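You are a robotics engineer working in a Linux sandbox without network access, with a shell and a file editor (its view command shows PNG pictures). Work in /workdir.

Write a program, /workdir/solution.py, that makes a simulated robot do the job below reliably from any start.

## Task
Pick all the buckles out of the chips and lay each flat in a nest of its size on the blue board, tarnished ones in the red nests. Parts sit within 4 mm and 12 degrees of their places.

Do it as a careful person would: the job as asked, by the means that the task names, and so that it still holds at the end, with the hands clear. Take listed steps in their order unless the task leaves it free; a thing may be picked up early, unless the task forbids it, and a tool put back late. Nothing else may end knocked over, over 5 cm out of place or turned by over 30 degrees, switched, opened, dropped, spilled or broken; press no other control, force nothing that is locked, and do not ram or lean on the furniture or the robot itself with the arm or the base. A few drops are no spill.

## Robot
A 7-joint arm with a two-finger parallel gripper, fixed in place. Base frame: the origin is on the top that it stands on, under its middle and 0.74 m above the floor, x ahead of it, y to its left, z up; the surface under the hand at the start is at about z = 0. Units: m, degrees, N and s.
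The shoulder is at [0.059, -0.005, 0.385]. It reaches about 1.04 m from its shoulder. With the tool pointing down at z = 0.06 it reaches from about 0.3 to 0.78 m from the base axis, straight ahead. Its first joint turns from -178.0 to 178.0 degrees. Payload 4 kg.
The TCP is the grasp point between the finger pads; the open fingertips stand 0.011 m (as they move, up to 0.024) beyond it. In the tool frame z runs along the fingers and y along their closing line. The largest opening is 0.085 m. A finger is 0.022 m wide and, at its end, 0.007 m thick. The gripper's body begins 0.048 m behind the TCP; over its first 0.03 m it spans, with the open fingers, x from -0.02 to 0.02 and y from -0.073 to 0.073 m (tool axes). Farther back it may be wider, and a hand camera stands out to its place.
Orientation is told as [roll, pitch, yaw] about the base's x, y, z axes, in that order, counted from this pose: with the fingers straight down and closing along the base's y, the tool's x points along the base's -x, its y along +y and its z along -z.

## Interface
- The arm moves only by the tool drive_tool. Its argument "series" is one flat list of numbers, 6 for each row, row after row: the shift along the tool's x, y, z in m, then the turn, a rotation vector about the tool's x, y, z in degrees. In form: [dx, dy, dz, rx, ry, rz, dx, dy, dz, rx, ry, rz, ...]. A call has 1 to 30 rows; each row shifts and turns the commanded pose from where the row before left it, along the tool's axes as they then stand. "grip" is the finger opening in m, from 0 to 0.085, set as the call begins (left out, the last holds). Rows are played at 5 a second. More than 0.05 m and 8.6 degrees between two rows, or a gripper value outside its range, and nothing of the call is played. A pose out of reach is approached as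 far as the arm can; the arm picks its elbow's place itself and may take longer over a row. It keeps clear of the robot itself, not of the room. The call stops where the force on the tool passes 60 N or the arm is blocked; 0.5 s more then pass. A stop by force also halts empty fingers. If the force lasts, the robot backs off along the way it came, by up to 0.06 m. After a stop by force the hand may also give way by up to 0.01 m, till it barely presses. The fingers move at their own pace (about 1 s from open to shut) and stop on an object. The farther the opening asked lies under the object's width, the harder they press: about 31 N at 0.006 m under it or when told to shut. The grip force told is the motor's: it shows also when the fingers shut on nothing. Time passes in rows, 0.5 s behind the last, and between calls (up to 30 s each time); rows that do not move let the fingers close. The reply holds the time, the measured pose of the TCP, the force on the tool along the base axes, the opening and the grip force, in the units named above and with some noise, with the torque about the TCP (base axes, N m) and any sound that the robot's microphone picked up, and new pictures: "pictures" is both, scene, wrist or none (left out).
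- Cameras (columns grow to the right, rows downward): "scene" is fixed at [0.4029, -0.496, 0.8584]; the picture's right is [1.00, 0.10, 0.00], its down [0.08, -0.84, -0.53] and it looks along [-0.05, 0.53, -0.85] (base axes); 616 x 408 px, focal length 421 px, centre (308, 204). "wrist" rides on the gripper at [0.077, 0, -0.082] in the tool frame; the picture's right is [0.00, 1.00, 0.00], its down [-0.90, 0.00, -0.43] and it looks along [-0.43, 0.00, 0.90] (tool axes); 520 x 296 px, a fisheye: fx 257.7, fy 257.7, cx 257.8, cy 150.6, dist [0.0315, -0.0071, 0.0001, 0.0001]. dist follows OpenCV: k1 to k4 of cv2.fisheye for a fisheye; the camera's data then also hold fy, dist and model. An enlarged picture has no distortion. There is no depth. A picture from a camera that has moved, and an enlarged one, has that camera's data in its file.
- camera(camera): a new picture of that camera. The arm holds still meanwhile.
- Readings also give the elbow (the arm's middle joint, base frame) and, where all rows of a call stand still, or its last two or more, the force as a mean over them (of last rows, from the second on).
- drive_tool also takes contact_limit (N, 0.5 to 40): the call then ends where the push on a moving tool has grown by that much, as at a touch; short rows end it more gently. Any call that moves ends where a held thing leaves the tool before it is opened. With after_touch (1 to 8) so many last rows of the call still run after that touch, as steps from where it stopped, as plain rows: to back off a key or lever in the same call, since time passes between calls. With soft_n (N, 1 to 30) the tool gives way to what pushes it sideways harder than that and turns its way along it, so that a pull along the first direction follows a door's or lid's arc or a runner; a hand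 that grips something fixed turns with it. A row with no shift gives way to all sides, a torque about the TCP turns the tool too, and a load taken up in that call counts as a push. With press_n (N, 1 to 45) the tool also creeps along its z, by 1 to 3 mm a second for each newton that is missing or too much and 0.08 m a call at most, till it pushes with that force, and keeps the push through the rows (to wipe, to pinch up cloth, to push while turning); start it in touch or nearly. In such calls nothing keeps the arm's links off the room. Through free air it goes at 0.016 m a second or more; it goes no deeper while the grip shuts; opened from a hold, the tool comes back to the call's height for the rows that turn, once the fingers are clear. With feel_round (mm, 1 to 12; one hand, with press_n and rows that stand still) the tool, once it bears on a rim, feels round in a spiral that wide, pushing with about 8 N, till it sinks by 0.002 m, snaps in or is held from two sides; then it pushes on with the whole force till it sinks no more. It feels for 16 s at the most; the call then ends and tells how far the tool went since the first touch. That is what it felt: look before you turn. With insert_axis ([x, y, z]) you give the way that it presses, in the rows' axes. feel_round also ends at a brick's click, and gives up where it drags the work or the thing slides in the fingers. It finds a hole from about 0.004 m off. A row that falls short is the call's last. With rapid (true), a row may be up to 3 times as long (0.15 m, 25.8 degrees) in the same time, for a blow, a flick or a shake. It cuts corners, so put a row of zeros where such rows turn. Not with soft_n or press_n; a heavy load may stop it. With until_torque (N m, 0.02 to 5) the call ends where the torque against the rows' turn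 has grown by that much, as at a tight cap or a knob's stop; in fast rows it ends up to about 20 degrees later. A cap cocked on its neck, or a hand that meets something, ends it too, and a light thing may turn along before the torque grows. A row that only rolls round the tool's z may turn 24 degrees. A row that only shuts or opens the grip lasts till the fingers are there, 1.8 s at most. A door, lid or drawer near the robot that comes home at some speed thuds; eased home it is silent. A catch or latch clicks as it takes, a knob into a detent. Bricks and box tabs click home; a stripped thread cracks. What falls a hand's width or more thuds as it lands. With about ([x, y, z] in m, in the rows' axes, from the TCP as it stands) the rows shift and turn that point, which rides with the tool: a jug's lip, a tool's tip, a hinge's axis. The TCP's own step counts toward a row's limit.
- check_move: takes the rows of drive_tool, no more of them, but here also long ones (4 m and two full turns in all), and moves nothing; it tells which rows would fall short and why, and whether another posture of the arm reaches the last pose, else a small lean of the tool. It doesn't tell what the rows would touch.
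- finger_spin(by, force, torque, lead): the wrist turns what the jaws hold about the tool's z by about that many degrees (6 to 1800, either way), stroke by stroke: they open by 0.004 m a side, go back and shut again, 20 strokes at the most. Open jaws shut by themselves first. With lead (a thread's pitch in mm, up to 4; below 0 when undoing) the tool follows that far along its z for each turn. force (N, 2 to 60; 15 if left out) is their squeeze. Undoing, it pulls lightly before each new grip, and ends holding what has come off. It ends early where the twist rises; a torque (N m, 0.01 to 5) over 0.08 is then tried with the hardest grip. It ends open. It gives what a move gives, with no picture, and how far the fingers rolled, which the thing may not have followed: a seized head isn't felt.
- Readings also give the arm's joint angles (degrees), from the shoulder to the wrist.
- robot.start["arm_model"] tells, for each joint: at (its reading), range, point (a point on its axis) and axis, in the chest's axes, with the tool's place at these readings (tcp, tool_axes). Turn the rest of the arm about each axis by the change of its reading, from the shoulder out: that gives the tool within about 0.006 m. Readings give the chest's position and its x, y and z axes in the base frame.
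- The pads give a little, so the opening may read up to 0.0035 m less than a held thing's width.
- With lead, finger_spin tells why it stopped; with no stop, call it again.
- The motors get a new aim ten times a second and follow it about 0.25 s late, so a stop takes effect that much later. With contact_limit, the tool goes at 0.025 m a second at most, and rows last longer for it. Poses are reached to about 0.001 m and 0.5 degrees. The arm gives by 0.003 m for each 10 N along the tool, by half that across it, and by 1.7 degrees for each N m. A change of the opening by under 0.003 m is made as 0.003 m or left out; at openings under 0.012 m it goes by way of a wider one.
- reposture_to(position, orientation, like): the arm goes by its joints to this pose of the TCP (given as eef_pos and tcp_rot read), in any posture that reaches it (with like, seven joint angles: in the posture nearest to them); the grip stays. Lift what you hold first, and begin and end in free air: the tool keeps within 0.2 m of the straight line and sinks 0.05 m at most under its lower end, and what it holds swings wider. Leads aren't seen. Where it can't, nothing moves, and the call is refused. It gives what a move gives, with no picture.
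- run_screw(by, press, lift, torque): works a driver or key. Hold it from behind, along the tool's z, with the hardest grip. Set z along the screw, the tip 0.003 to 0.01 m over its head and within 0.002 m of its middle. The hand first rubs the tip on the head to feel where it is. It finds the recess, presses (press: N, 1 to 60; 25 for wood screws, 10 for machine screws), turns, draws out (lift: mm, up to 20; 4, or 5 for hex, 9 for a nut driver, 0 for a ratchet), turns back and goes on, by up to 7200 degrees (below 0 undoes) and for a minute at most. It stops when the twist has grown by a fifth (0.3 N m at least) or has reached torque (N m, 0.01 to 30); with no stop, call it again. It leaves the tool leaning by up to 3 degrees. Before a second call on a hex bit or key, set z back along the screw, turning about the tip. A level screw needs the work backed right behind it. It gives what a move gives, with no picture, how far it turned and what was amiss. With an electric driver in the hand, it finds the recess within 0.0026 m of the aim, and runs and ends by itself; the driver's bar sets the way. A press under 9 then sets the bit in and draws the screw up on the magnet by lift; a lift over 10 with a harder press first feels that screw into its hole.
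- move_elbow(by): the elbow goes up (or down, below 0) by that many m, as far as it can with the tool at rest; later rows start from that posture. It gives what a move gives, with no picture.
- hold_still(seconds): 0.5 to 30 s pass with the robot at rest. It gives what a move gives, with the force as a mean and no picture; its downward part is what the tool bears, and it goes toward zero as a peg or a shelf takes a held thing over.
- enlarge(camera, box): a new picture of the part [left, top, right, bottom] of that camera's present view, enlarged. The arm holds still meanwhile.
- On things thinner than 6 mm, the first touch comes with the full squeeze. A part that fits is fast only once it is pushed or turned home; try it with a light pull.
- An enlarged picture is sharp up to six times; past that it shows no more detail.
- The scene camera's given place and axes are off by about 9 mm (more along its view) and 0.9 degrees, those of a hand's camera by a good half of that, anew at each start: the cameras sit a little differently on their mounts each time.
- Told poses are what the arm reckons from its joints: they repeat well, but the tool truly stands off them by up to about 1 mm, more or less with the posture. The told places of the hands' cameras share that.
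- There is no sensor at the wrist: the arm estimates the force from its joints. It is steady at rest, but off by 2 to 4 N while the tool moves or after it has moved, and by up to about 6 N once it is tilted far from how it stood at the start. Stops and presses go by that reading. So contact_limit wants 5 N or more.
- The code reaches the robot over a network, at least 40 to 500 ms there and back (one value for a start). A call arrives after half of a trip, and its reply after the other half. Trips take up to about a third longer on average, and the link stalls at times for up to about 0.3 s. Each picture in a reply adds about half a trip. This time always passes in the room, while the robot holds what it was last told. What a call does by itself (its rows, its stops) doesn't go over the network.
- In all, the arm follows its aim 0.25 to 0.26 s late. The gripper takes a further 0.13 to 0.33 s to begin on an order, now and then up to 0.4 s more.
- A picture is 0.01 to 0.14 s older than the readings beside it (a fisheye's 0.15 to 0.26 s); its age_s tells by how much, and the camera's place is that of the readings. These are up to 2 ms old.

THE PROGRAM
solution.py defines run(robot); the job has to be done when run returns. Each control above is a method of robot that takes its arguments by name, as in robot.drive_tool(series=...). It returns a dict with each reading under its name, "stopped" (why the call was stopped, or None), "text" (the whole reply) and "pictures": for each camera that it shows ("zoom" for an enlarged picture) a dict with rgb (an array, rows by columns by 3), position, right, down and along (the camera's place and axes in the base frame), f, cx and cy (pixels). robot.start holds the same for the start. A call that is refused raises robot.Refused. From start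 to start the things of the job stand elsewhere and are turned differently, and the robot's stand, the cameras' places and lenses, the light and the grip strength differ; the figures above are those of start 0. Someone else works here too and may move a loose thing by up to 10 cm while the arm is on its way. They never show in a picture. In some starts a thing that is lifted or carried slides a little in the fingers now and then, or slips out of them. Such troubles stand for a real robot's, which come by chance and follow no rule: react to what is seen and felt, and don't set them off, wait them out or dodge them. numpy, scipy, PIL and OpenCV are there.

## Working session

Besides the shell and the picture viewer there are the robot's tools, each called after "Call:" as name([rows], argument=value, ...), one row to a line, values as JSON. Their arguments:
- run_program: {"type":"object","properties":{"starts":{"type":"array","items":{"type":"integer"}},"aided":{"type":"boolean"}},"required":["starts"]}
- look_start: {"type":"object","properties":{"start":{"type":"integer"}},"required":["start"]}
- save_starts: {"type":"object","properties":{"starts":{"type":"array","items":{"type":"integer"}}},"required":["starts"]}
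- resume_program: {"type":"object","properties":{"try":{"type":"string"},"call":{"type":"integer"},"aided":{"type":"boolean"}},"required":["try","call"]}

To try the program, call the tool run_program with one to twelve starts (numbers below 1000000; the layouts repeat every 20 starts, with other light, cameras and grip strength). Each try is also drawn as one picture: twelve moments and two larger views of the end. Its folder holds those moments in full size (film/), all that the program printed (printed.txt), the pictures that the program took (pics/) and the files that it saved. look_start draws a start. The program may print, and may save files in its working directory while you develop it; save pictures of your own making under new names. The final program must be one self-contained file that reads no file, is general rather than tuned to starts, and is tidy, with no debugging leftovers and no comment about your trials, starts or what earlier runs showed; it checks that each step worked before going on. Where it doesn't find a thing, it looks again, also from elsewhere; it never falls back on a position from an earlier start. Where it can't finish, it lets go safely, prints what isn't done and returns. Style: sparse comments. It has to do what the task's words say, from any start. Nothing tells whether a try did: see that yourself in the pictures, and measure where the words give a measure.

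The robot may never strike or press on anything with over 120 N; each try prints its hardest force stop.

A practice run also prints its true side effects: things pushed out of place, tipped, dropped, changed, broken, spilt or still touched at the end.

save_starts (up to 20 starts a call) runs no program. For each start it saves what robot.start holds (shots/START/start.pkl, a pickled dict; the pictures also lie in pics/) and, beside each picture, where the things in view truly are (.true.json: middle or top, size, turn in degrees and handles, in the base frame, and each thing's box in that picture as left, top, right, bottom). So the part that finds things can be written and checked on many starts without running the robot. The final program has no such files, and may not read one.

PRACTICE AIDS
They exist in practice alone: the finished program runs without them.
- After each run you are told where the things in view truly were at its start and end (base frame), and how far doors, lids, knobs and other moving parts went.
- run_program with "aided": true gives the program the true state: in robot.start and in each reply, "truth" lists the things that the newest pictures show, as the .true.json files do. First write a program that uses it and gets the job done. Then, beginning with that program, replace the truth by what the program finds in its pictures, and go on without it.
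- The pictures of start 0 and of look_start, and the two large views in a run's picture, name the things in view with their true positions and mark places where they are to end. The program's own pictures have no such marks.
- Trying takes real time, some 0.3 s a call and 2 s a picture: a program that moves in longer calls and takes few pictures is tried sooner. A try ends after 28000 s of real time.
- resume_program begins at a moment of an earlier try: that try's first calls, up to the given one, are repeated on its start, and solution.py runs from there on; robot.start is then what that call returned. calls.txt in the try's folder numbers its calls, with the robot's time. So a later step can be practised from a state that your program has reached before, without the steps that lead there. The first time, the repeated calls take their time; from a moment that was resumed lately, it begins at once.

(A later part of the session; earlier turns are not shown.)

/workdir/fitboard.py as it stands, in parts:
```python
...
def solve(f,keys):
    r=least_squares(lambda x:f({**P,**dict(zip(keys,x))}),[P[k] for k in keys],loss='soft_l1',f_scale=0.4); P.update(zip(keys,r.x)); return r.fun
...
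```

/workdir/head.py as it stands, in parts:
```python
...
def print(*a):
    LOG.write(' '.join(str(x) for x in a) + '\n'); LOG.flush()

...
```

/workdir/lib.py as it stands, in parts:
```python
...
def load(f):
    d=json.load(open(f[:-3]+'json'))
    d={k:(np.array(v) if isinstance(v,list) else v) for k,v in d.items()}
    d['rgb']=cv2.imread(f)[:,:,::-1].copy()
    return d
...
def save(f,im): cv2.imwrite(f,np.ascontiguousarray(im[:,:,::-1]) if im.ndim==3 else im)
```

View /workdir/v/a.png

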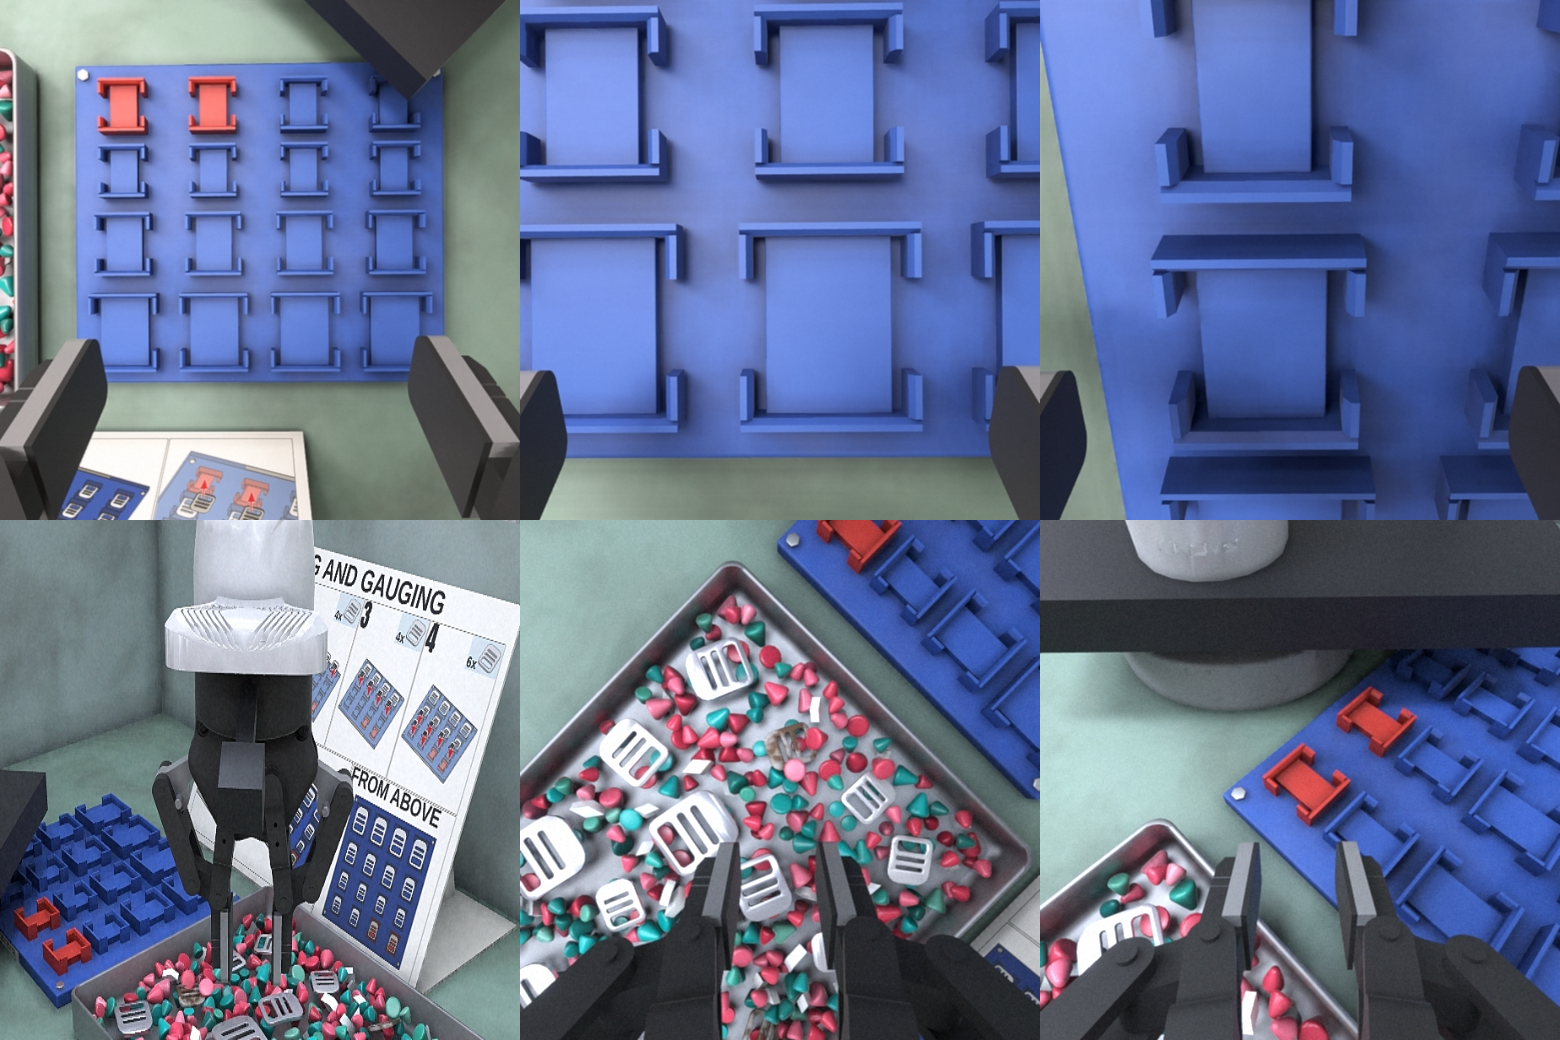

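View /workdir/v/b.png

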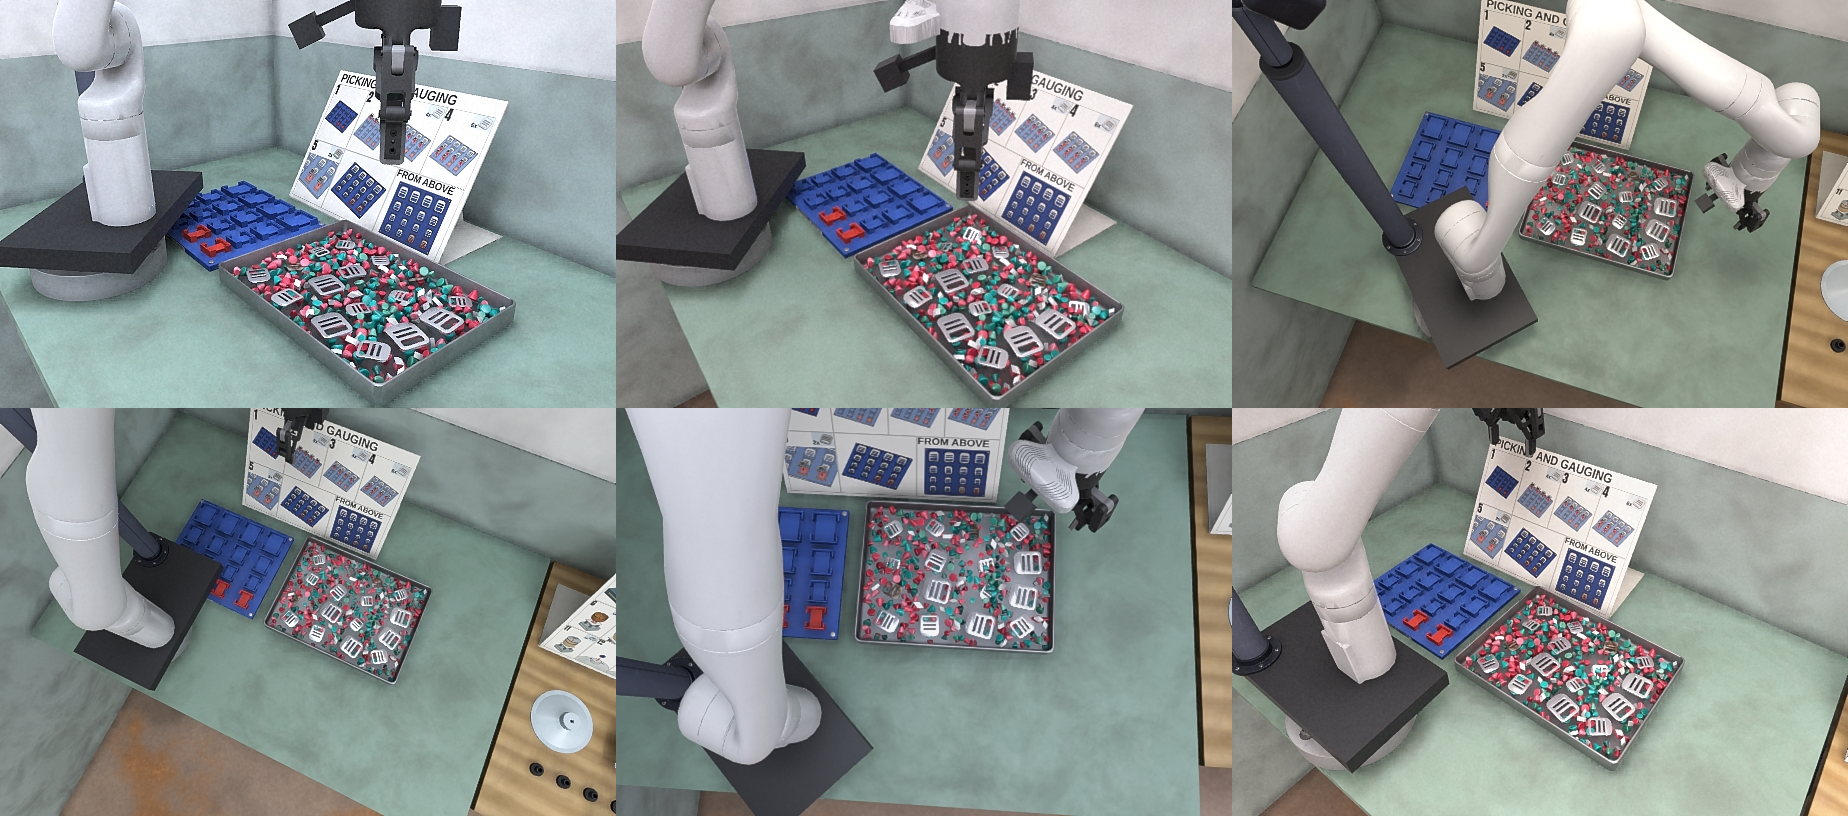

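```bash
cd /workdir; python3 -c "
import pickle,numpy as np
from scipy.spatial.transform import Rotation as Rot
np.set_printoptions(precision=4,suppress=True,linewidth=200)
for k in range(20):
    s=pickle.load(open(f'shots/{k}/start.pkl','rb'))
    R=Rot.from_euler('xyz',s['tcp_rot'],degrees=True).as_matrix()@np.diag([-1,1,-1.])
    w=s['pictures']['wrist']
    print(k,s['eef_pos'],s['tcp_rot'],R.T@(np.array(w['position'])-s['eef_pos']),R.T@np.array(w['along']),w['f'],w.get('fy'),w['cx'],w['cy'],w['rgb'].shape[:2],s['joint angles'][6])
print(s['arm_model']); print(s.keys()); print(w.keys())
"; cat runs/005_start8/pics/016_zoom.json; echo; cat runs/005_start8/calls.txt | cut -c1-150 | sed -n '14,24p'; ls -la --time-style=full-iso runs/005_start8 | head
```

```text
0 [0.5292, 0.1229, 0.2644] [0.0, 0.0, 0.0] [ 0.0766  0.0001 -0.0815] [-0.43   -0.001   0.9028] 257.7 257.7 257.8 150.6 (296, 520) 140.1
1 [0.4769, -0.28, 0.3229] [0.0, 0.0, 0.0] [ 0.0768  0.0006 -0.0815] [-0.4307 -0.0019  0.9025] 257.7 257.7 257.8 150.6 (296, 520) -135.8
2 [0.5257, -0.1391, 0.2762] [0.0, -0.1, 0.1] [ 0.0768 -0.0004 -0.0813] [-0.4297  0.0002  0.903 ] 257.7 257.7 257.8 150.6 (296, 520) -140.7
3 [0.2349, 0.4553, 0.3376] [0.1, 0.0, 0.1] [ 0.0767  0.0003 -0.0813] [-0.43   -0.0003  0.9028] 257.7 257.7 257.8 150.6 (296, 520) 108.4
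4 [0.5412, -0.0497, 0.3407] [0.0, 0.0, 0.0] [ 0.0768 -0.0003 -0.0812] [-0.4308  0.0002  0.9025] 257.7 257.7 257.8 150.6 (296, 520) -152.9
5 [0.5665, -0.1046, 0.2835] [0.0, 0.0, 0.0] [ 0.0771  0.0002 -0.0815] [-0.429   0.0011  0.9033] 257.7 257.7 257.8 150.6 (296, 520) -144.8
6 [0.5431, -0.0274, 0.2521] [0.0, -0.1, 0.0] [ 0.0765  0.     -0.0813] [-0.4292 -0.0003  0.9033] 257.7 257.7 257.8 150.6 (296, 520) 143.1
7 [0.3133, 0.3365, 0.3508] [0.0, 0.0, -0.1] [ 0.0764  0.0001 -0.0814] [-0.4301  0.0004  0.9028] 257.7 257.7 257.8 150.6 (296, 520) 125.4
8 [0.4957, -0.2245, 0.3382] [0.0, -0.1, 0.1] [ 0.0767  0.0001 -0.0814] [-0.4315  0.0015  0.9022] 257.7 257.7 257.8 150.6 (296, 520) -138.4
9 [0.4751, -0.2644, 0.3191] [0.0, 0.0, 0.0] [ 0.077   0.0002 -0.081 ] [-0.4318 -0.0007  0.902 ] 257.7 257.7 257.8 150.6 (296, 520) -136.7
10 [0.5423, 0.0401, 0.3446] [0.0, -0.1, 0.0] [ 0.0774 -0.0003 -0.0812] [-0.4313  0.0011  0.9023] 257.7 257.7 257.8 150.6 (296, 520) 150.8
11 [0.5616, 0.1191, 0.2476] [0.1, -0.1, 0.0] [ 0.0769  0.0003 -0.0814] [-0.4306  0.0002  0.9026] 257.7 257.7 257.8 150.6 (296, 520) 135.7
12 [0.4617, 0.1508, 0.2699] [0.0, 0.0, 0.1] [ 0.0773  0.0004 -0.0813] [-0.4287 -0.0006  0.9035] 257.7 257.7 257.8 150.6 (296, 520) 138.6
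13 [0.5168, -0.1676, 0.344] [0.0, 0.0, 0.1] [ 0.0769 -0.0004 -0.0814] [-0.4308  0.0006  0.9025] 257.7 257.7 257.8 150.6 (296, 520) -142.0
14 [0.52, 0.1581, 0.3323] [0.0, 0.0, 0.0] [ 0.0767  0.0001 -0.0813] [-0.4311  0.0002  0.9024] 257.7 257.7 257.8 150.6 (296, 520) 139.1
15 [0.5163, 0.0359, 0.3175] [0.0, -0.2, 0.0] [ 0.0768  0.0003 -0.0816] [-0.4291 -0.0007  0.9032] 257.7 257.7 257.8 150.6 (296, 520) 140.7
16 [0.5274, -0.1304, 0.3176] [0.0, 0.0, 0.0] [ 0.0771  0.0004 -0.0814] [-0.4301 -0.0006  0.9028] 257.7 257.7 257.8 150.6 (296, 520) -141.4
17 [0.521, 0.1783, 0.271] [0.0, 0.0, 0.1] [ 0.0768  0.0003 -0.0813] [-0.4304 -0.0001  0.9026] 257.7 257.7 257.8 150.6 (296, 520) 137.7
18 [0.5125, 0.0955, 0.2904] [-0.1, 0.0, 0.0] [ 0.0764 -0.0005 -0.0814] [-0.4309 -0.0004  0.9024] 257.7 257.7 257.8 150.6 (296, 520) 138.2
19 [0.4085, 0.1359, 0.2771] [0.1, -0.1, 0.0] [ 0.077  -0.0006 -0.0814] [-0.4305 -0.0014  0.9027] 257.7 257.7 257.8 150.6 (296, 520) 138.9
{'at': [-10.35, 23.63, -42.03, 110.12, 19.49, 53.39, 138.9], 'range': [[-175.0, 175.0], [-126.0, 126.0], [-175.0, 175.0], [2.0, 145.0], [-175.0, 175.0], [-117.0, 117.0], [-175.0, 175.0]], 'point': [[0.06, 0.0, -0.1283], [0.059, -0.0053, 0.0], [0.1408, -0.0267, 0.1928], [0.2208, -0.0365, 0.3872], [0.3441, 0.079, 0.265], [0.4081, 0.1351, 0.202], [0.4083, 0.1355, 0.0345]], 'axis': [[0.0, 0.0, 1.0], [0.1797, 0.9837, 0.0], [-0.3943, 0.072, -0.9162], [-0.47, 0.8409, 0.2683], [-0.6059, -0.5284, 0.5947], [-0.6572, 0.7537, 0.0002], [-0.0014, -0.0015, 1.0]], 'slides': [False, False, False, False, False, False, False], 'tcp': [0.4085, 0.1357, -0.1075], 'tool_axes': [[-1.0, 0.0002, -0.0014], [0.0002, 1.0, 0.0015], [0.0014, 0.0015, -1.0]]}
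dict_keys(['stopped', 'text', 't', 'eef_pos', 'tcp_rot', 'force', 'torque', 'width', 'grip_force', 'joint angles', 'elbow', 'chest position', 'chest axes', 'pictures', 'arm_model'])
dict_keys(['position', 'right', 'down', 'along', 'f', 'cx', 'cy', 'fy', 'dist', 'model', 'age_s', 'rgb'])
{"position": [0.4208, 0.0081, 0.1609], "right": [0.8271, 0.5622, 0.0001], "down": [0.5071, -0.746, 0.4315], "along": [0.2427, -0.3568, -0.9021], "f": 1078.8, "cx": 250.0, "cy": 262.4, "age_s": 0.195}
14 24.6 s drive_tool
15 26.0 s drive_tool
16 27.9 s drive_tool
17 29.3 s drive_tool
18 31.5 s drive_tool
19 31.6 s enlarge
20 33.2 s drive_tool
21 35.2 s drive_tool
22 36.2 s drive_tool
23 37.8 s drive_tool
24 37.8 s enlarge
total 1728
drwxr-xr-x 4 agent agent    4096 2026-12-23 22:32:32.335755985 +0000 .
drwxr-xr-x 7 agent agent    4096 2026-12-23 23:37:38.923920758 +0000 ..
-rw-r--r-- 1 agent agent    1186 1970-01-01 00:00:00.000000000 +0000 calls.txt
drwxr-xr-x 2 agent agent    4096 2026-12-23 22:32:32.327755985 +0000 film
-rw-r--r-- 1 agent agent 1731442 1970-01-01 00:00:00.000000000 +0000 film.png
-rw-r--r-- 1 agent agent    9014 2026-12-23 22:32:17.487149970 +0000 log.txt
drwxr-xr-x 2 agent agent    4096 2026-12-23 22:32:16.326083519 +0000 pics
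-rw-r--r-- 1 agent agent       0 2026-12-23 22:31:01.961146230 +0000 printed.txt
-rw-r--r-- 1 agent agent    3831 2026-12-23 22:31:01.654022940 +0000 solution.py
```

```bash
mkdir -p /workdir/src; cd /workdir/src
cat > a_geometry.py <<'EOF'
"""Picks the buckles out of the chips and lays each in a nest of its size on the blue board."""
import itertools

import cv2
import numpy as np
from scipy import fft
from scipy.spatial.transform import Rotation

MM = 0.001
UP = np.array([0.0, 0.0, 1.0])
DOWN = np.diag([-1.0, 1.0, -1.0])


# ---------------------------------------------------------------- geometry

def turn(vector):
    return cv2.Rodrigues(np.asarray(vector, float))[0]


def turn_vector(R):
    return Rotation.from_matrix(R).as_rotvec()


def about(axis, degrees):
    return turn(np.eye(3)['xyz'.index(axis)] * np.radians(degrees))


def unit(v):
    return v / (np.linalg.norm(v, axis=-1, keepdims=True) + 1e-12)


def bearing(v):
    return np.degrees(np.arctan2(v[1], v[0]))


def wrap(degrees):
    return (degrees + 180) % 360 - 180


def apart(a, b):
    return np.hypot(a[0] - b[0], a[1] - b[1])


def swing(a, b):
    """The rotation vector of the shortest turn from direction a to direction b."""
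    axis = np.cross(a, b)
    return unit(axis) * np.arctan2(np.linalg.norm(axis), a @ b)


def aimed(heading, lean=0.0):
    """Tool axes with the camera looking along the heading and the wrist leaning that way."""
    return about('z', heading) @ DOWN @ about('y', lean)


class Pose:
    def __init__(self, p=(0, 0, 0), R=np.eye(3)):
        self.p, self.R = np.array(p, float), R

    def __matmul__(self, other):
        return Pose(self(other.p), self.R @ other.R)

    def __call__(self, points):
        return np.asarray(points) @ self.R.T + self.p

    def local(self, points):
        return (np.asarray(points) - self.p) @ self.R

    def inverse(self):
        return Pose(-self.p @ self.R, self.R.T)

    def shifted(self, by):
        return Pose(self.p + by, self.R)

    def at_height(self, z):
        return Pose((self.p[0], self.p[1], z), self.R)

    def nudged(self, by):
        return self @ Pose(by[:3], turn(by[3:6]))

    @property
    def yaw(self):
        return bearing((turn(swing(self.R[:, 2], UP)) @ self.R)[:, 0])

    @property
    def tilt(self):
        return np.degrees(np.arccos(np.clip(self.R[2, 2], -1, 1)))


def box(xs, ys, zs):
    return np.sort([xs, ys, zs], axis=1).T


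def box_gap(points, corners):
    d = np.maximum(corners[0] - points, points - corners[1])
    return np.linalg.norm(np.maximum(d, 0), axis=-1) + np.minimum(d.max(-1), 0)


def box_points(corners, step):
    axes = [np.linspace(a, b, 2 + int((b - a) / step)) for a, b in corners.T]
    grid = np.stack(np.meshgrid(*axes), -1).reshape(-1, 3)
    return grid[box_gap(grid, corners) > -1e-9]


def hidden(eye, points, boxes):
    """Which of the points lie behind one of the boxes."""
    slope = 1 / (eye - points + 1e-12)
    result = np.zeros(len(points), bool)
    for low, high in boxes:
        a, b = (low + 0.15 * MM - points) * slope, (high - 0.15 * MM - points) * slope
        enter, leave = np.minimum(a, b).max(1), np.maximum(a, b).min(1)
        result |= (leave > enter) & (leave > 0) & (enter < 1)
    return result


def rounded(half_width, y0, y1, r0, r1, step):
    """Points round a rounded rectangle, with their outward normals."""
    corners = [(half_width - r1, y1 - r1, r1), (r1 - half_width, y1 - r1, r1),
               (r0 - half_width, y0 + r0, r0), (half_width - r0, y0 + r0, r0)]
    points, normals = [], []
    for i, (x, y, r) in enumerate(corners):
        count = max(1, round(r * np.pi / 2 / step))
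        for angle in (i + (np.arange(count) + 0.5) / count) * np.pi / 2:
            normals.append(np.array([np.cos(angle), np.sin(angle)]))
            points.append((x, y) + r * normals[-1])
        normal = np.array([np.cos((i + 1) * np.pi / 2), np.sin((i + 1) * np.pi / 2)])
        x2, y2, r2 = corners[(i + 1) % 4]
        a, b = (x, y) + r * normal, (x2, y2) + r2 * normal
        count = round(np.linalg.norm(b - a) / step)
        for share in (np.arange(count) + 0.5) / max(count, 1):
            normals.append(normal)
            points.append(a + share * (b - a))
    return np.array(points), np.array(normals)


EOF
cat > b_robot.py <<'EOF'
# ---------------------------------------------------------------- the robot's own shape

SHOULDER = np.array([0.06, 0.0, 0.385])
UPPER_ARM, FOREARM, WRIST_TO_TCP = 0.421, 0.314, 0.31
BASE_PLATE = box((-0.08, 0.12), (-0.13, 0.22), (0.0685, 0.10))
BASE_POSTS = [((0.0, 0.0), 0.115, 0.07), ((0.06, 0.0), 0.06, 0.45), ((-0.06, 0.17), 0.05, 1.2)]
CAMERA = Pose((0.0768, 0.0, -0.0814), about('y', -25.5) @ about('z', 90))
WIDE_OPEN = 0.085
PAD = 0.011


def fingertip(opening):
    """How far the fingertips stand beyond the TCP."""
    return 0.011 + 0.05715 * (np.sqrt(1 - (opening / 0.1143 - 0.0924) ** 2) - 0.759)


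def hand_boxes(opening):
    tip, inner, links = fingertip(opening), opening / 2, 0.052 + opening / 4
    boxes = [box((-PAD, PAD), (s * inner, s * (inner + 0.0075)), (tip - 0.038, tip)) for s in (-1, 1)]
    boxes += [box((-0.0135, 0.0135), (s * inner, s * (inner + 0.02)), (-0.04, tip - 0.036)) for s in (-1, 1)]
    return boxes + [box((-0.0175, 0.0175), (-links, links), (-0.057, -0.036)),
                    box((-0.0195, 0.0195), (-links, links), (-0.10, -0.057)),
                    box((-0.035, 0.035), (-0.035, 0.035), (-0.16, -0.10)),
                    box((0.058, 0.096), (-0.016, 0.016), (-0.10, -0.066)),
                    box((0.03, 0.08), (-0.05, 0.05), (-0.165, -0.14)),
                    box((-0.052, -0.033), (-0.017, 0.017), (-0.117, -0.08))]


class Hand:
    """The hand and wrist as points with radii, in the tool frame."""
    shapes = {}

    def __init__(self, opening):
        boxes = hand_boxes(opening)
        self.fingers = np.vstack([box_points(b, 0.004) for b in boxes[:2]])
        body = np.vstack([box_points(b, 0.008) for b in boxes[2:]])
        wrist = [(0, 0, z) for z in np.arange(-0.19, -0.33, -0.02)]
        self.body = np.vstack([body, wrist])
        self.radii = np.r_[np.zeros(len(body)), np.full(len(wrist), 0.05)]

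    @classmethod
    def at(cls, opening):
        key = round(opening / MM)
        if key not in cls.shapes:
            cls.shapes[key] = cls(key * MM)
        return cls.shapes[key]


def wrist_of(tool):
    return tool.p - WRIST_TO_TCP * tool.R[:, 2]


def within_reach(tool):
    arm = wrist_of(tool) - SHOULDER
    span = np.linalg.norm(arm)
    if not 0.256 < span < 0.715 or np.hypot(*arm[:2]) < 0.17:
        return False
    along = (UPPER_ARM ** 2 - FOREARM ** 2 + span ** 2) / (2 * span)
    elbow = unit(arm) * along + unit(UP - unit(arm) * unit(arm)[2]) * np.sqrt(UPPER_ARM ** 2 - along ** 2)
    return unit(arm - elbow) @ tool.R[:, 2] > np.cos(np.radians(108))


def base_gap(points):
    gap = box_gap(points, BASE_PLATE)
    for centre, radius, top in BASE_POSTS:
        beside = np.linalg.norm(points[:, :2] - centre, axis=1) - radius
        gap = np.minimum(gap, np.maximum(beside, points[:, 2] - top))
    return gap


def lean_and_heading(R):
    lean = swing(-UP, R[:, 2])
    return lean, bearing(-(turn(-lean) @ R)[:, 0])


def azimuth(tool):
    return bearing(wrist_of(tool) - SHOULDER)


def winding(tool):
    """The hand's heading against the arm's; the last joint ends where it passes 0 or 360."""
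    return (lean_and_heading(tool.R)[1] - azimuth(tool)) % 360


def between(a, b, step, degrees, twist=None):
    """Evenly spaced poses from a to b, the heading changing by twist on the way."""
    (lean_a, heading_a), (lean_b, heading_b) = lean_and_heading(a.R), lean_and_heading(b.R)
    if twist is None:
        twist = wrap(heading_b - heading_a)
    angle = np.hypot(twist, np.degrees(np.linalg.norm(lean_b - lean_a))) * 1.05
    count = max(1, int(np.ceil(max(np.linalg.norm(b.p - a.p) / step, angle / degrees))))
    return [Pose(a.p + s * (b.p - a.p), turn(lean_a + s * (lean_b - lean_a)) @ aimed(heading_a + s * twist))
            for s in np.arange(1, count + 1) / count]


def rows_along(start, path):
    steps = [a.inverse() @ b for a, b in zip([start] + path, path)]
    return [[float(x) for x in np.r_[s.p, np.degrees(turn_vector(s.R))]] for s in steps]


EOF
cat > c_view.py <<'EOF'
# ---------------------------------------------------------------- pictures

class View:
    """A picture with its camera; mount is the correction of the camera's told pose."""

    def __init__(self, picture, tool=None, opening=WIDE_OPEN, mount=np.zeros(6)):
        axes = np.array([picture['right'], picture['down'], picture['along']], float).T
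        u, _, vt = np.linalg.svd(axes)
        self.told = Pose(picture['position'], u @ vt)
        self.rgb = np.ascontiguousarray(picture['rgb'])
        self.f, self.centre = picture['f'], np.array([picture['cx'], picture['cy']])
        self.dist = picture['dist'] if picture.get('model') == 'fisheye' else None
        self.size = np.array(self.rgb.shape[1::-1])
        self.tool, self.opening, self.mount = tool, opening, mount
        self.cache = {}

    @property
    def pose(self):
        return self.told.nudged(self.mount)

    def project(self, points, pose=None):
        q = (pose or self.pose).local(points)
        if self.dist is None:
            return self.centre + self.f * q[..., :2] / np.maximum(q[..., 2:], 1e-4)
        r = np.linalg.norm(q[..., :2], axis=-1, keepdims=True) + 1e-12
        angle = np.arctan2(r, q[..., 2:])
        bent = angle * np.polyval([*self.dist[::-1], 1], angle ** 2)
        return self.centre + self.f * q[..., :2] * bent / r

    def inside(self, pixels, margin=2):
        return ((pixels > margin) & (pixels < self.size - 1 - margin)).all(-1)

    def shows(self, points):
        """Which points are in the picture and not behind the hand or the base plate."""
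        eye = self.pose.p
        seen = self.inside(self.project(points)) & ~hidden(eye, points, [BASE_PLATE])
        if self.tool is not None:
            grown = [b + [[-MM], [MM]] for b in hand_boxes(self.opening)[:6]]
            seen &= ~hidden(self.tool.local(eye), self.tool.local(points), grown)
        return seen

    def sample(self, image, pixels):
        pixels = np.asarray(pixels, np.float32)
        if pixels.ndim == 2:
            return self.sample(image, pixels[None])[0]
        return cv2.remap(image, pixels[..., 0], pixels[..., 1], cv2.INTER_LINEAR, borderMode=cv2.BORDER_REPLICATE)

    def colour(self, name):
        if 'blue' not in self.cache:
            smooth = cv2.GaussianBlur(self.rgb.astype(np.float32) / 255, (0, 0), 0.8)
            hue, saturation, value = cv2.split(cv2.cvtColor(smooth, cv2.COLOR_RGB2HSV))
            for key, middle, spread, least in COLOURS:
                mask = (np.abs(wrap(hue - middle)) < spread) & (saturation > least) & (value > 0.07)
                self.cache[key] = mask.astype(np.float32)
            self.cache['chip'] = np.maximum(self.cache['pink'], self.cache['teal'])
            self.cache['board'] = np.maximum(self.cache['blue'], self.cache['red'])
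        return self.cache[name]

    @property
    def gradients(self):
        """The structure tensor of the logarithmic colours."""
        if 'gradients' not in self.cache:
            image = cv2.GaussianBlur(np.log(self.rgb.astype(np.float32) + 20), (0, 0), 0.9)
            gy, gx = np.gradient(image, axis=(0, 1))
            self.cache['gradients'] = np.dstack([(gx * gx).mean(2), (gx * gy).mean(2), (gy * gy).mean(2)])
        return self.cache['gradients']

    def edge_strength(self, pixels, normals):
        xx, xy, yy = np.moveaxis(self.sample(self.gradients, pixels), -1, 0)
        nx, ny = normals[..., 0], normals[..., 1]
        across = np.maximum(xx * nx * nx + 2 * xy * nx * ny + yy * ny * ny, 0)
        return np.maximum(np.sqrt(across) - np.sqrt(np.maximum(xx + yy - across, 0)), 0)

    def outline(self, points, tangents, pose=None):
        pixels = self.project(points, pose)
        along = unit(self.project(points + 1e-4 * tangents, pose) - pixels)
        return pixels, along[:, ::-1] * (1, -1)


COLOURS = [('blue', 225, 22, 0.38), ('red', 5, 17, 0.45), ('pink', 348, 17, 0.36), ('teal', 168, 24, 0.40)]


def fit_edges(model, start, spread, reaches, contrast):
    """Moves the parameters until the model's edges lie on the pictures' edges.

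    model(x) gives (view, camera pose, points, tangents) for each picture; spread is how far
    each parameter is expected to be from start, and reaches how many metres to search."""
    x = np.array(start, float)
    spread = np.asarray(spread, float)
    for reach in reaches:
        now = model(x)
        tried = [model(x + d) for d in np.diag(spread * 1e-3)]
        slopes, offsets, likelihoods, widths = [], [], [], []
        for i, (view, camera, points, tangents) in enumerate(now):
            if len(points) == 0:
                continue
            pixels, normals = view.outline(points, tangents, camera)
            width = max(0.7, reach * view.f / np.linalg.norm(points.mean(0) - camera.p) / 2)
            steps = np.linspace(-2.5 * width, 2.5 * width, 41)
            profile = view.edge_strength(pixels[:, None] + steps[:, None] * normals[:, None], normals[:, None])
            profile = cv2.GaussianBlur(profile.astype(np.float32), (5, 1), 0.25 / (steps[1] - steps[0]) + 0.3)
            before, middle, after = profile[:, :-2], profile[:, 1:-1], profile[:, 2:]
            peak = (middle > before) & (middle >= after) & view.inside(pixels)[:, None]
            shift = np.clip((after - before) / (4 * middle - 2 * before - 2 * after + 1e-9), -0.5, 0.5)
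            offsets.append(steps[1:-1] + shift * (steps[1] - steps[0]))
            likelihoods.append(peak * middle ** 2 / (middle ** 2 + contrast ** 2) * (1 + np.minimum(middle / contrast, 4)) / 3)
            slopes.append(np.stack([((view.project(t[i][2], t[i][1]) - pixels) * normals).sum(1) for t in tried], 1) * 1e3)
            widths.append(np.full(len(points), width))
        if not slopes:
            break
        J, offset, likelihood = np.vstack(slopes), np.vstack(offsets), np.vstack(likelihoods)
        width, step = np.concatenate(widths), np.zeros(len(x))
        for _ in range(4):
            weight = likelihood * np.exp(-0.5 * ((offset - (J @ step)[:, None]) / width[:, None]) ** 2)
            weight /= (weight.sum(1, keepdims=True) + 0.15) * (2 * width[:, None]) ** 2
            normal = J.T @ (J * weight.sum(1, keepdims=True)) + np.eye(len(x))
            step = np.linalg.solve(normal, J.T @ (weight * offset).sum(1) - (x - start) / spread)
        x += step * spread
    return x


def edge_support(view, points, tangents, contrast):
    """For each point, from 0 to 1, how clearly an edge of its direction runs through it."""
    if len(points) == 0:
        return np.zeros(0)
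    pixels, normals = view.outline(points, tangents)
    strength = view.edge_strength(pixels, normals)
    return strength ** 2 / (strength ** 2 + contrast ** 2)


def floor_grid(centre, half, step, z):
    xs = np.arange(-half, half + step / 2, step)
    x, y = np.meshgrid(xs + centre[0], xs + centre[1])
    return np.dstack([x, y, np.full_like(x, z)])


def colour_map(views, name, grid):
    """On a grid of places, the share of the pictures that show that colour there, and where any shows them."""
    total, count = np.zeros(grid.shape[:2], np.float32), np.zeros(grid.shape[:2], np.float32)
    for view in views:
        seen = view.shows(grid.reshape(-1, 3)).reshape(grid.shape[:2])
        total += seen * view.sample(view.colour(name), view.project(grid))
        count += seen
    return total / np.maximum(count, 1), count > 0


def best_placement(grid, maps, pattern, half):
    """The level pose at which pattern(x, y), one weight for each map, agrees best with the maps."""
    step = grid[0, 1, 0] - grid[0, 0, 0]
    cells = int(half / step)
    patch = floor_grid((0, 0), cells * step, step, 0)
    stack = cv2.copyMakeBorder(np.dstack(maps).astype(np.float32), *[cells] * 4, cv2.BORDER_CONSTANT)
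    best = (-np.inf, None)
    for yaw in range(0, 360, 3):
        local = patch @ about('z', yaw)
        template = np.dstack(pattern(local[..., 0], local[..., 1])).astype(np.float32)
        _, score, _, (column, row) = cv2.minMaxLoc(cv2.matchTemplate(stack, template, cv2.TM_CCORR))
        score /= np.maximum(template, 0).sum()
        if score > best[0]:
            best = (score, Pose(grid[row, column] * (1, 1, 0), about('z', yaw)))
    return best


EOF
cat > d_kit.py <<'EOF'
# ---------------------------------------------------------------- board and tray

SIZES = {'small': np.array([28.0, 33.0, 4.0]) * MM, 'medium': np.array([35.0, 41.3, 5.0]) * MM,
         'large': np.array([45.0, 53.1, 6.0]) * MM}
BOARD_HALF = np.array([0.1495, 0.129])
BOARD_TOP, SEAT, WALL_TOP = 0.0114, 0.0163, 0.0242
NEST_PITCH = 0.0722
NEST_ROWS = [('small', -0.09395), ('small', -0.04197), ('medium', 0.01615), ('large', 0.0865)]
TRAY_HALF, TRAY_RIM, TRAY_FLOOR = np.array([0.19, 0.14]), 0.033, 0.002
SHEET_BEHIND_BOARD, SHEET_SLOPE = 0.168, 0.385


class Nest:
    def __init__(self, size, x, y, red):
        self.size, self.red = size, red
        self.place = np.array([x, y, 0.0])
        self.filled = False
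        width, length, _ = SIZES[size] / 2
        outer, end, gap, pad = width + 4.37 * MM, length + 4.45 * MM, 0.55 * length, width - 3.25 * MM
        self.half = np.array([outer, end])
        top, stub, wall, bevel = 2.15 * MM, 3.76 * MM, 3.47 * MM, WALL_TOP - 3.3 * MM
        self.boxes = [box((-pad, pad), (-length, length), (0, SEAT))]
        lines = []
        for s in (-1, 1):
            self.boxes += [box((-outer, outer), (s * end, s * (end - top)), (0, WALL_TOP)),
                           box((-outer, outer), (s * end, s * (end - wall)), (0, bevel))]
            for y, z, half in ((end, WALL_TOP, outer), (end - top, WALL_TOP, pad), (end, BOARD_TOP, outer),
                               (end - wall, SEAT, pad)):
                lines.append(((-0.9 * half, s * y, z), (0.9 * half, s * y, z), 8))
            lines.append(((s * pad, -gap, SEAT), (s * pad, gap, SEAT), 8))
            for t in (-1, 1):
                self.boxes += [box((t * outer, t * (outer - top)), (s * gap, s * end), (0, WALL_TOP)),
                               box((t * outer, t * (outer - stub)), (s * gap, s * end), (0, bevel))]
                for x, z in ((outer, WALL_TOP), (outer - top, WALL_TOP), (outer - stub, BOARD_TOP), (outer, BOARD_TOP)):
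                    lines.append(((t * x, s * (gap + MM), z), (t * x, s * (end - 4.5 * MM), z), 4))
                lines.append(((t * (outer - 0.6 * MM), s * gap, WALL_TOP), (t * (outer - 1.4 * MM), s * gap, WALL_TOP), 2))
        self.boxes = [b + self.place for b in self.boxes]
        self.points = np.vstack([np.linspace(a, b, n) for a, b, n in lines]) + self.place
        self.tangents = np.vstack([[unit(np.subtract(b, a))] * n for a, b, n in lines])


class Board:
    """The board's x runs along its rows of nests, its y from the small nests to the large."""

    def __init__(self, pose):
        self.pose = pose
        self.nests = [Nest(size, (column - 1.5) * NEST_PITCH, y, row == 0 and column >= 2)
                      for row, (size, y) in enumerate(NEST_ROWS) for column in range(4)]

    @classmethod
    def find(cls, views):
        grid = floor_grid((0.2, 0), 0.7, 0.005, SEAT)
        blue, seen = colour_map(views, 'blue', grid)
        red = colour_map(views, 'red', grid)[0]
        red_nests = [n for n in cls(Pose()).nests if n.red]

        def pattern(x, y):
            beyond = np.maximum(abs(x) - BOARD_HALF[0], abs(y) - BOARD_HALF[1])
            nests = sum((abs(x - n.place[0]) < n.half[0]) & (abs(y - n.place[1]) < n.half[1]) for n in red_nests)
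            return (beyond < 0) * (1.0 - nests) - 2.0 * ((beyond > 0) & (beyond < 0.02)), 8.0 * nests

        score, pose = best_placement(grid, [(blue - 0.3) * seen / 0.7, red], pattern, 0.23)
        return cls(pose) if score > 0.3 else None

    def edges(self, view, nests, pose=None):
        """The points and tangents of those nests that the picture shows, in the board's frame."""
        pose = pose or self.pose
        eye, points, tangents = pose.local(view.pose.p), [], []
        for nest in nests:
            near = [n for n in self.nests if apart(n.place, nest.place) < 0.071]
            seen = ~hidden(eye, nest.points, [b for n in near for b in n.boxes])
            points.append(nest.points[seen])
            tangents.append(nest.tangents[seen])
        points, tangents = np.vstack(points), np.vstack(tangents)
        plain = cv2.erode(view.colour('board'), np.ones((5, 5)))
        seen = view.shows(pose(points)) & (view.sample(plain, view.project(pose(points))) > 0.9)
        return points[seen], tangents[seen]

    def align(self, view, nests, reach, yaws=(0,)):
        """The board's pose that suits this picture best, from a search round the present one."""
        points, tangents = self.edges(view, nests)
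        best = (0, self.pose)
        if len(points) < 20:
            return best
        shifts = floor_grid((0, 0), reach, max(reach / 15, 0.3 * MM), 0).reshape(-1, 3)
        for yaw in yaws:
            pose = self.pose @ Pose(R=about('z', yaw))
            _, normals = view.outline(pose(points), tangents @ pose.R.T)
            strength = view.edge_strength(view.project(pose(points + shifts[:, None])), normals)
            scores = (strength ** 2 / (strength ** 2 + BOARD_CONTRAST ** 2)).mean(1)
            if scores.max() > best[0]:
                best = (scores.max(), pose @ Pose(shifts[scores.argmax()]))
        return best

    def refine(self, view, nests, pose, spread, reaches):
        points, tangents = self.edges(view, nests, pose)
        camera = view.pose

        def model(x):
            moved = pose.nudged(x)
            return [(view, camera, moved(points), tangents @ moved.R.T)]

        return pose.nudged(fit_edges(model, np.zeros(6), spread, reaches, BOARD_CONTRAST))

    def calibrate(self, views, mount):
        """Fits the board's pose and the camera's mount to pictures from several sides."""
        spread = [0.01, 0.01, 0.01, 0.02, 0.02, 0.03]
        sightings = []
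        for view in views:
            score, pose = self.align(view, self.nests, 0.015, np.arange(-3, 3.1, 0.75))
            pose = self.refine(view, self.nests, pose, spread, np.array([2, 1.5, 1, 1, 0.7, 0.7]) * MM)
            points, tangents = self.edges(view, self.nests, pose)
            support = edge_support(view, pose(points), tangents @ pose.R.T, BOARD_CONTRAST)
            note('  board view', round(float(score), 2), len(points), support.mean().round(2), pose.p.round(4), round(pose.yaw, 2), round(pose.tilt, 2))  # DEV
            if len(points) > 200 and support.mean() > 0.3:
                sightings.append((view, points, view.pose.local(pose(points))))
        if len(sightings) < 3:
            return False

        def misses(x):
            pose = self.pose.nudged([x[6], x[7], 0, 0, 0, x[8]])
            return np.concatenate([(view.told.nudged(x)(seen) - pose(points)).ravel()[::7] / np.sqrt(len(points) / 28)
                                   for view, points, seen in sightings] + [x[:6] * [0.06, 0.06, 0.06, 0.03, 0.03, 0.03]])

        fit = least_squares(misses, np.zeros(9), x_scale=0.01)
        mount[:] = fit.x[:6]
        self.pose = self.pose.nudged([fit.x[6], fit.x[7], 0, 0, 0, fit.x[8]])
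        worst = max(np.linalg.norm(view.pose(seen) - self.pose(points), axis=1).mean() for view, points, seen in sightings)
        note('calibrated', (mount[:3] / MM).round(2), np.degrees(mount[3:]).round(2), self.pose.p.round(4), round(self.pose.yaw, 2), 'miss', [((view.pose(seen) - self.pose(points)).mean(0) / MM).round(2).tolist() for view, points, seen in sightings])  # DEV
        return worst < 0.002


BOARD_CONTRAST = 0.02


class Tray:
    """The tray's x runs along its length, its y away from the robot."""

    def __init__(self, pose):
        self.pose = pose if pose.R[:, 1] @ pose.p > 0 else pose @ Pose(R=about('z', 180))

    @classmethod
    def find(cls, views):
        grid = floor_grid((0.3, 0), 0.65, 0.004, 0.01)
        (pink, seen), (teal, _) = colour_map(views, 'pink', grid), colour_map(views, 'teal', grid)
        both = np.minimum(cv2.GaussianBlur(pink, (0, 0), 2.5), cv2.GaussianBlur(teal, (0, 0), 2.5))

        def pattern(x, y):
            beyond = np.maximum(abs(x) - TRAY_HALF[0], abs(y) - TRAY_HALF[1])
            return [1.0 * (beyond < -0.01) - 1.0 * ((beyond > 0) & (beyond < 0.03))]

        score, pose = best_placement(grid, [(np.minimum(both / 0.06, 1) - 0.2) * seen / 0.8], pattern, 0.28)
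        return cls(pose) if score > 0.25 else None

    def holds(self, point, margin=0.0):
        return (np.abs(self.pose.local(point)[..., :2]) < TRAY_HALF - margin).all(-1)


EOF
sed -i 's/^from scipy import fft$/from scipy import fft\nfrom scipy.optimize import least_squares/' a_geometry.py
cat > /workdir/build.py <<'EOF'
import sys, glob, re
DEV = '''
import time as _time
_LOG = []
def note(*a):
    if not _LOG: _LOG.extend([open('log.txt', 'w'), _time.time()])
    _LOG[0].write('%4d ' % (_time.time() - _LOG[1]) + ' '.join(str(x) for x in a) + '\\n'); _LOG[0].flush()
np.set_printoptions(suppress=True, linewidth=200, legacy='1.25')
'''
parts = sorted(glob.glob('/workdir/src/[a-y]_*.py'))
text = ''.join(open(p).read() for p in parts)
mode = sys.argv[1] if len(sys.argv) > 1 else 'dev'
if mode == 'final':
    open('/workdir/solution.py', 'w').write(''.join(l for l in text.splitlines(True) if '# DEV' not in l))
else:
    open('/workdir/core.py', 'w').write(text + '\n\ndef note(*a): print(*a)\nnp.set_printoptions(suppress=True, linewidth=200, legacy="1.25")\n')
    if mode != 'core':
        open('/workdir/solution.py', 'w').write(text + DEV + (open(mode).read() if mode != 'dev' else ''))
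EOF
cd /workdir; python3 build.py core; cat > t1.py <<'EOF'
from core import *
import pickle,time
for k in range(20):
    s=pickle.load(open(f'shots/{k}/start.pkl','rb'))
    v=View(s['pictures']['scene']); t=time.time()
    tr=Tray.find([v]); b=Board.find([v])
    print(k, tr and (tr.pose.p.round(3),round(tr.pose.yaw)), b and (b.pose.p.round(3),round(b.pose.yaw)), round(time.time()-t,1))
w=View(s['pictures']['wrist']); print(w.told.R.round(3)); print((DOWN@CAMERA.R).round(3))
EOF
python3 t1.py
```

```text
0 (array([ 0.434, -0.042,  0.   ]), -45) (array([0.17, 0.21, 0.  ]), -45) 0.9
1 (array([ 0.51, -0.07,  0.  ]), -45) (array([0.245, 0.195, 0.   ]), -45) 0.9
2 (array([0.418, 0.046, 0.   ]), -45) (array([0.115, 0.31 , 0.   ]), 45) 0.8
3 (array([0.454, 0.29 , 0.   ]), 0) (array([0.09, 0.28, 0.  ]), 0) 0.8
4 (array([ 0.458, -0.002,  0.   ]), -45) (array([0.195, 0.25 , 0.   ]), -45) 0.8
5 (array([0.47 , 0.014, 0.   ]), -45) (array([0.16, 0.28, 0.  ]), 45) 0.9
6 (array([0.454, 0.25 , 0.   ]), 0) (array([0.09 , 0.235, 0.   ]), 0) 0.8
7 (array([0.434, 0.01 , 0.   ]), -45) (array([0.17, 0.27, 0.  ]), -45) 0.8
8 (array([ 0.526, -0.038,  0.   ]), -45) (array([0.255, 0.215, 0.   ]), -45) 0.9
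9 (array([ 0.438, -0.022,  0.   ]), -45) (array([0.175, 0.215, 0.   ]), -45) 0.8
10 (array([ 0.51 , -0.082,  0.   ]), -45) (array([0.255, 0.145, 0.   ]), -45) 0.8
11 (array([ 0.534, -0.066,  0.   ]), -45) (array([0.27 , 0.175, 0.   ]), -45) 0.8
12 None (array([0.255, 0.16 , 0.   ]), -45) 0.8
13 (array([0.414, 0.046, 0.   ]), -42) (array([0.15 , 0.305, 0.   ]), -48) 0.8
14 (array([0.446, 0.002, 0.   ]), -45) (array([0.185, 0.255, 0.   ]), -45) 0.9
15 (array([ 0.322, -0.238,  0.   ]), -93) (array([0.31, 0.13, 0.  ]), -90) 0.9
16 (array([0.438, 0.278, 0.   ]), 0) (array([0.07 , 0.275, 0.   ]), 0) 0.9
17 None (array([0.19 , 0.205, 0.   ]), -45) 0.8
18 (array([ 0.51 , -0.058,  0.   ]), -45) (array([0.25 , 0.195, 0.   ]), -45) 0.8
19 (array([ 0.494, -0.078,  0.   ]), -45) (array([0.23 , 0.185, 0.   ]), -45) 0.8
[[ 0.     0.902  0.432]
 [ 1.    -0.001  0.   ]
 [ 0.     0.432 -0.902]]
[[-0.     0.903  0.431]
 [ 1.     0.     0.   ]
 [-0.     0.431 -0.903]]
```

```bash
cd /workdir; cat > t2.py <<'EOF'
from core import *
import pickle
from lib import save
ims=[]
for k in (12,17,4):
    s=pickle.load(open(f'shots/{k}/start.pkl','rb'))
    v=View(s['pictures']['scene'])
    m=np.dstack([v.colour('pink'),v.colour('teal'),v.colour('blue')])*255
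    ims.append(np.vstack([v.rgb,m.astype(np.uint8)]))
save('v/a.png',np.hstack(ims))
EOF
python3 t2.py
```

```text
(no output)
```

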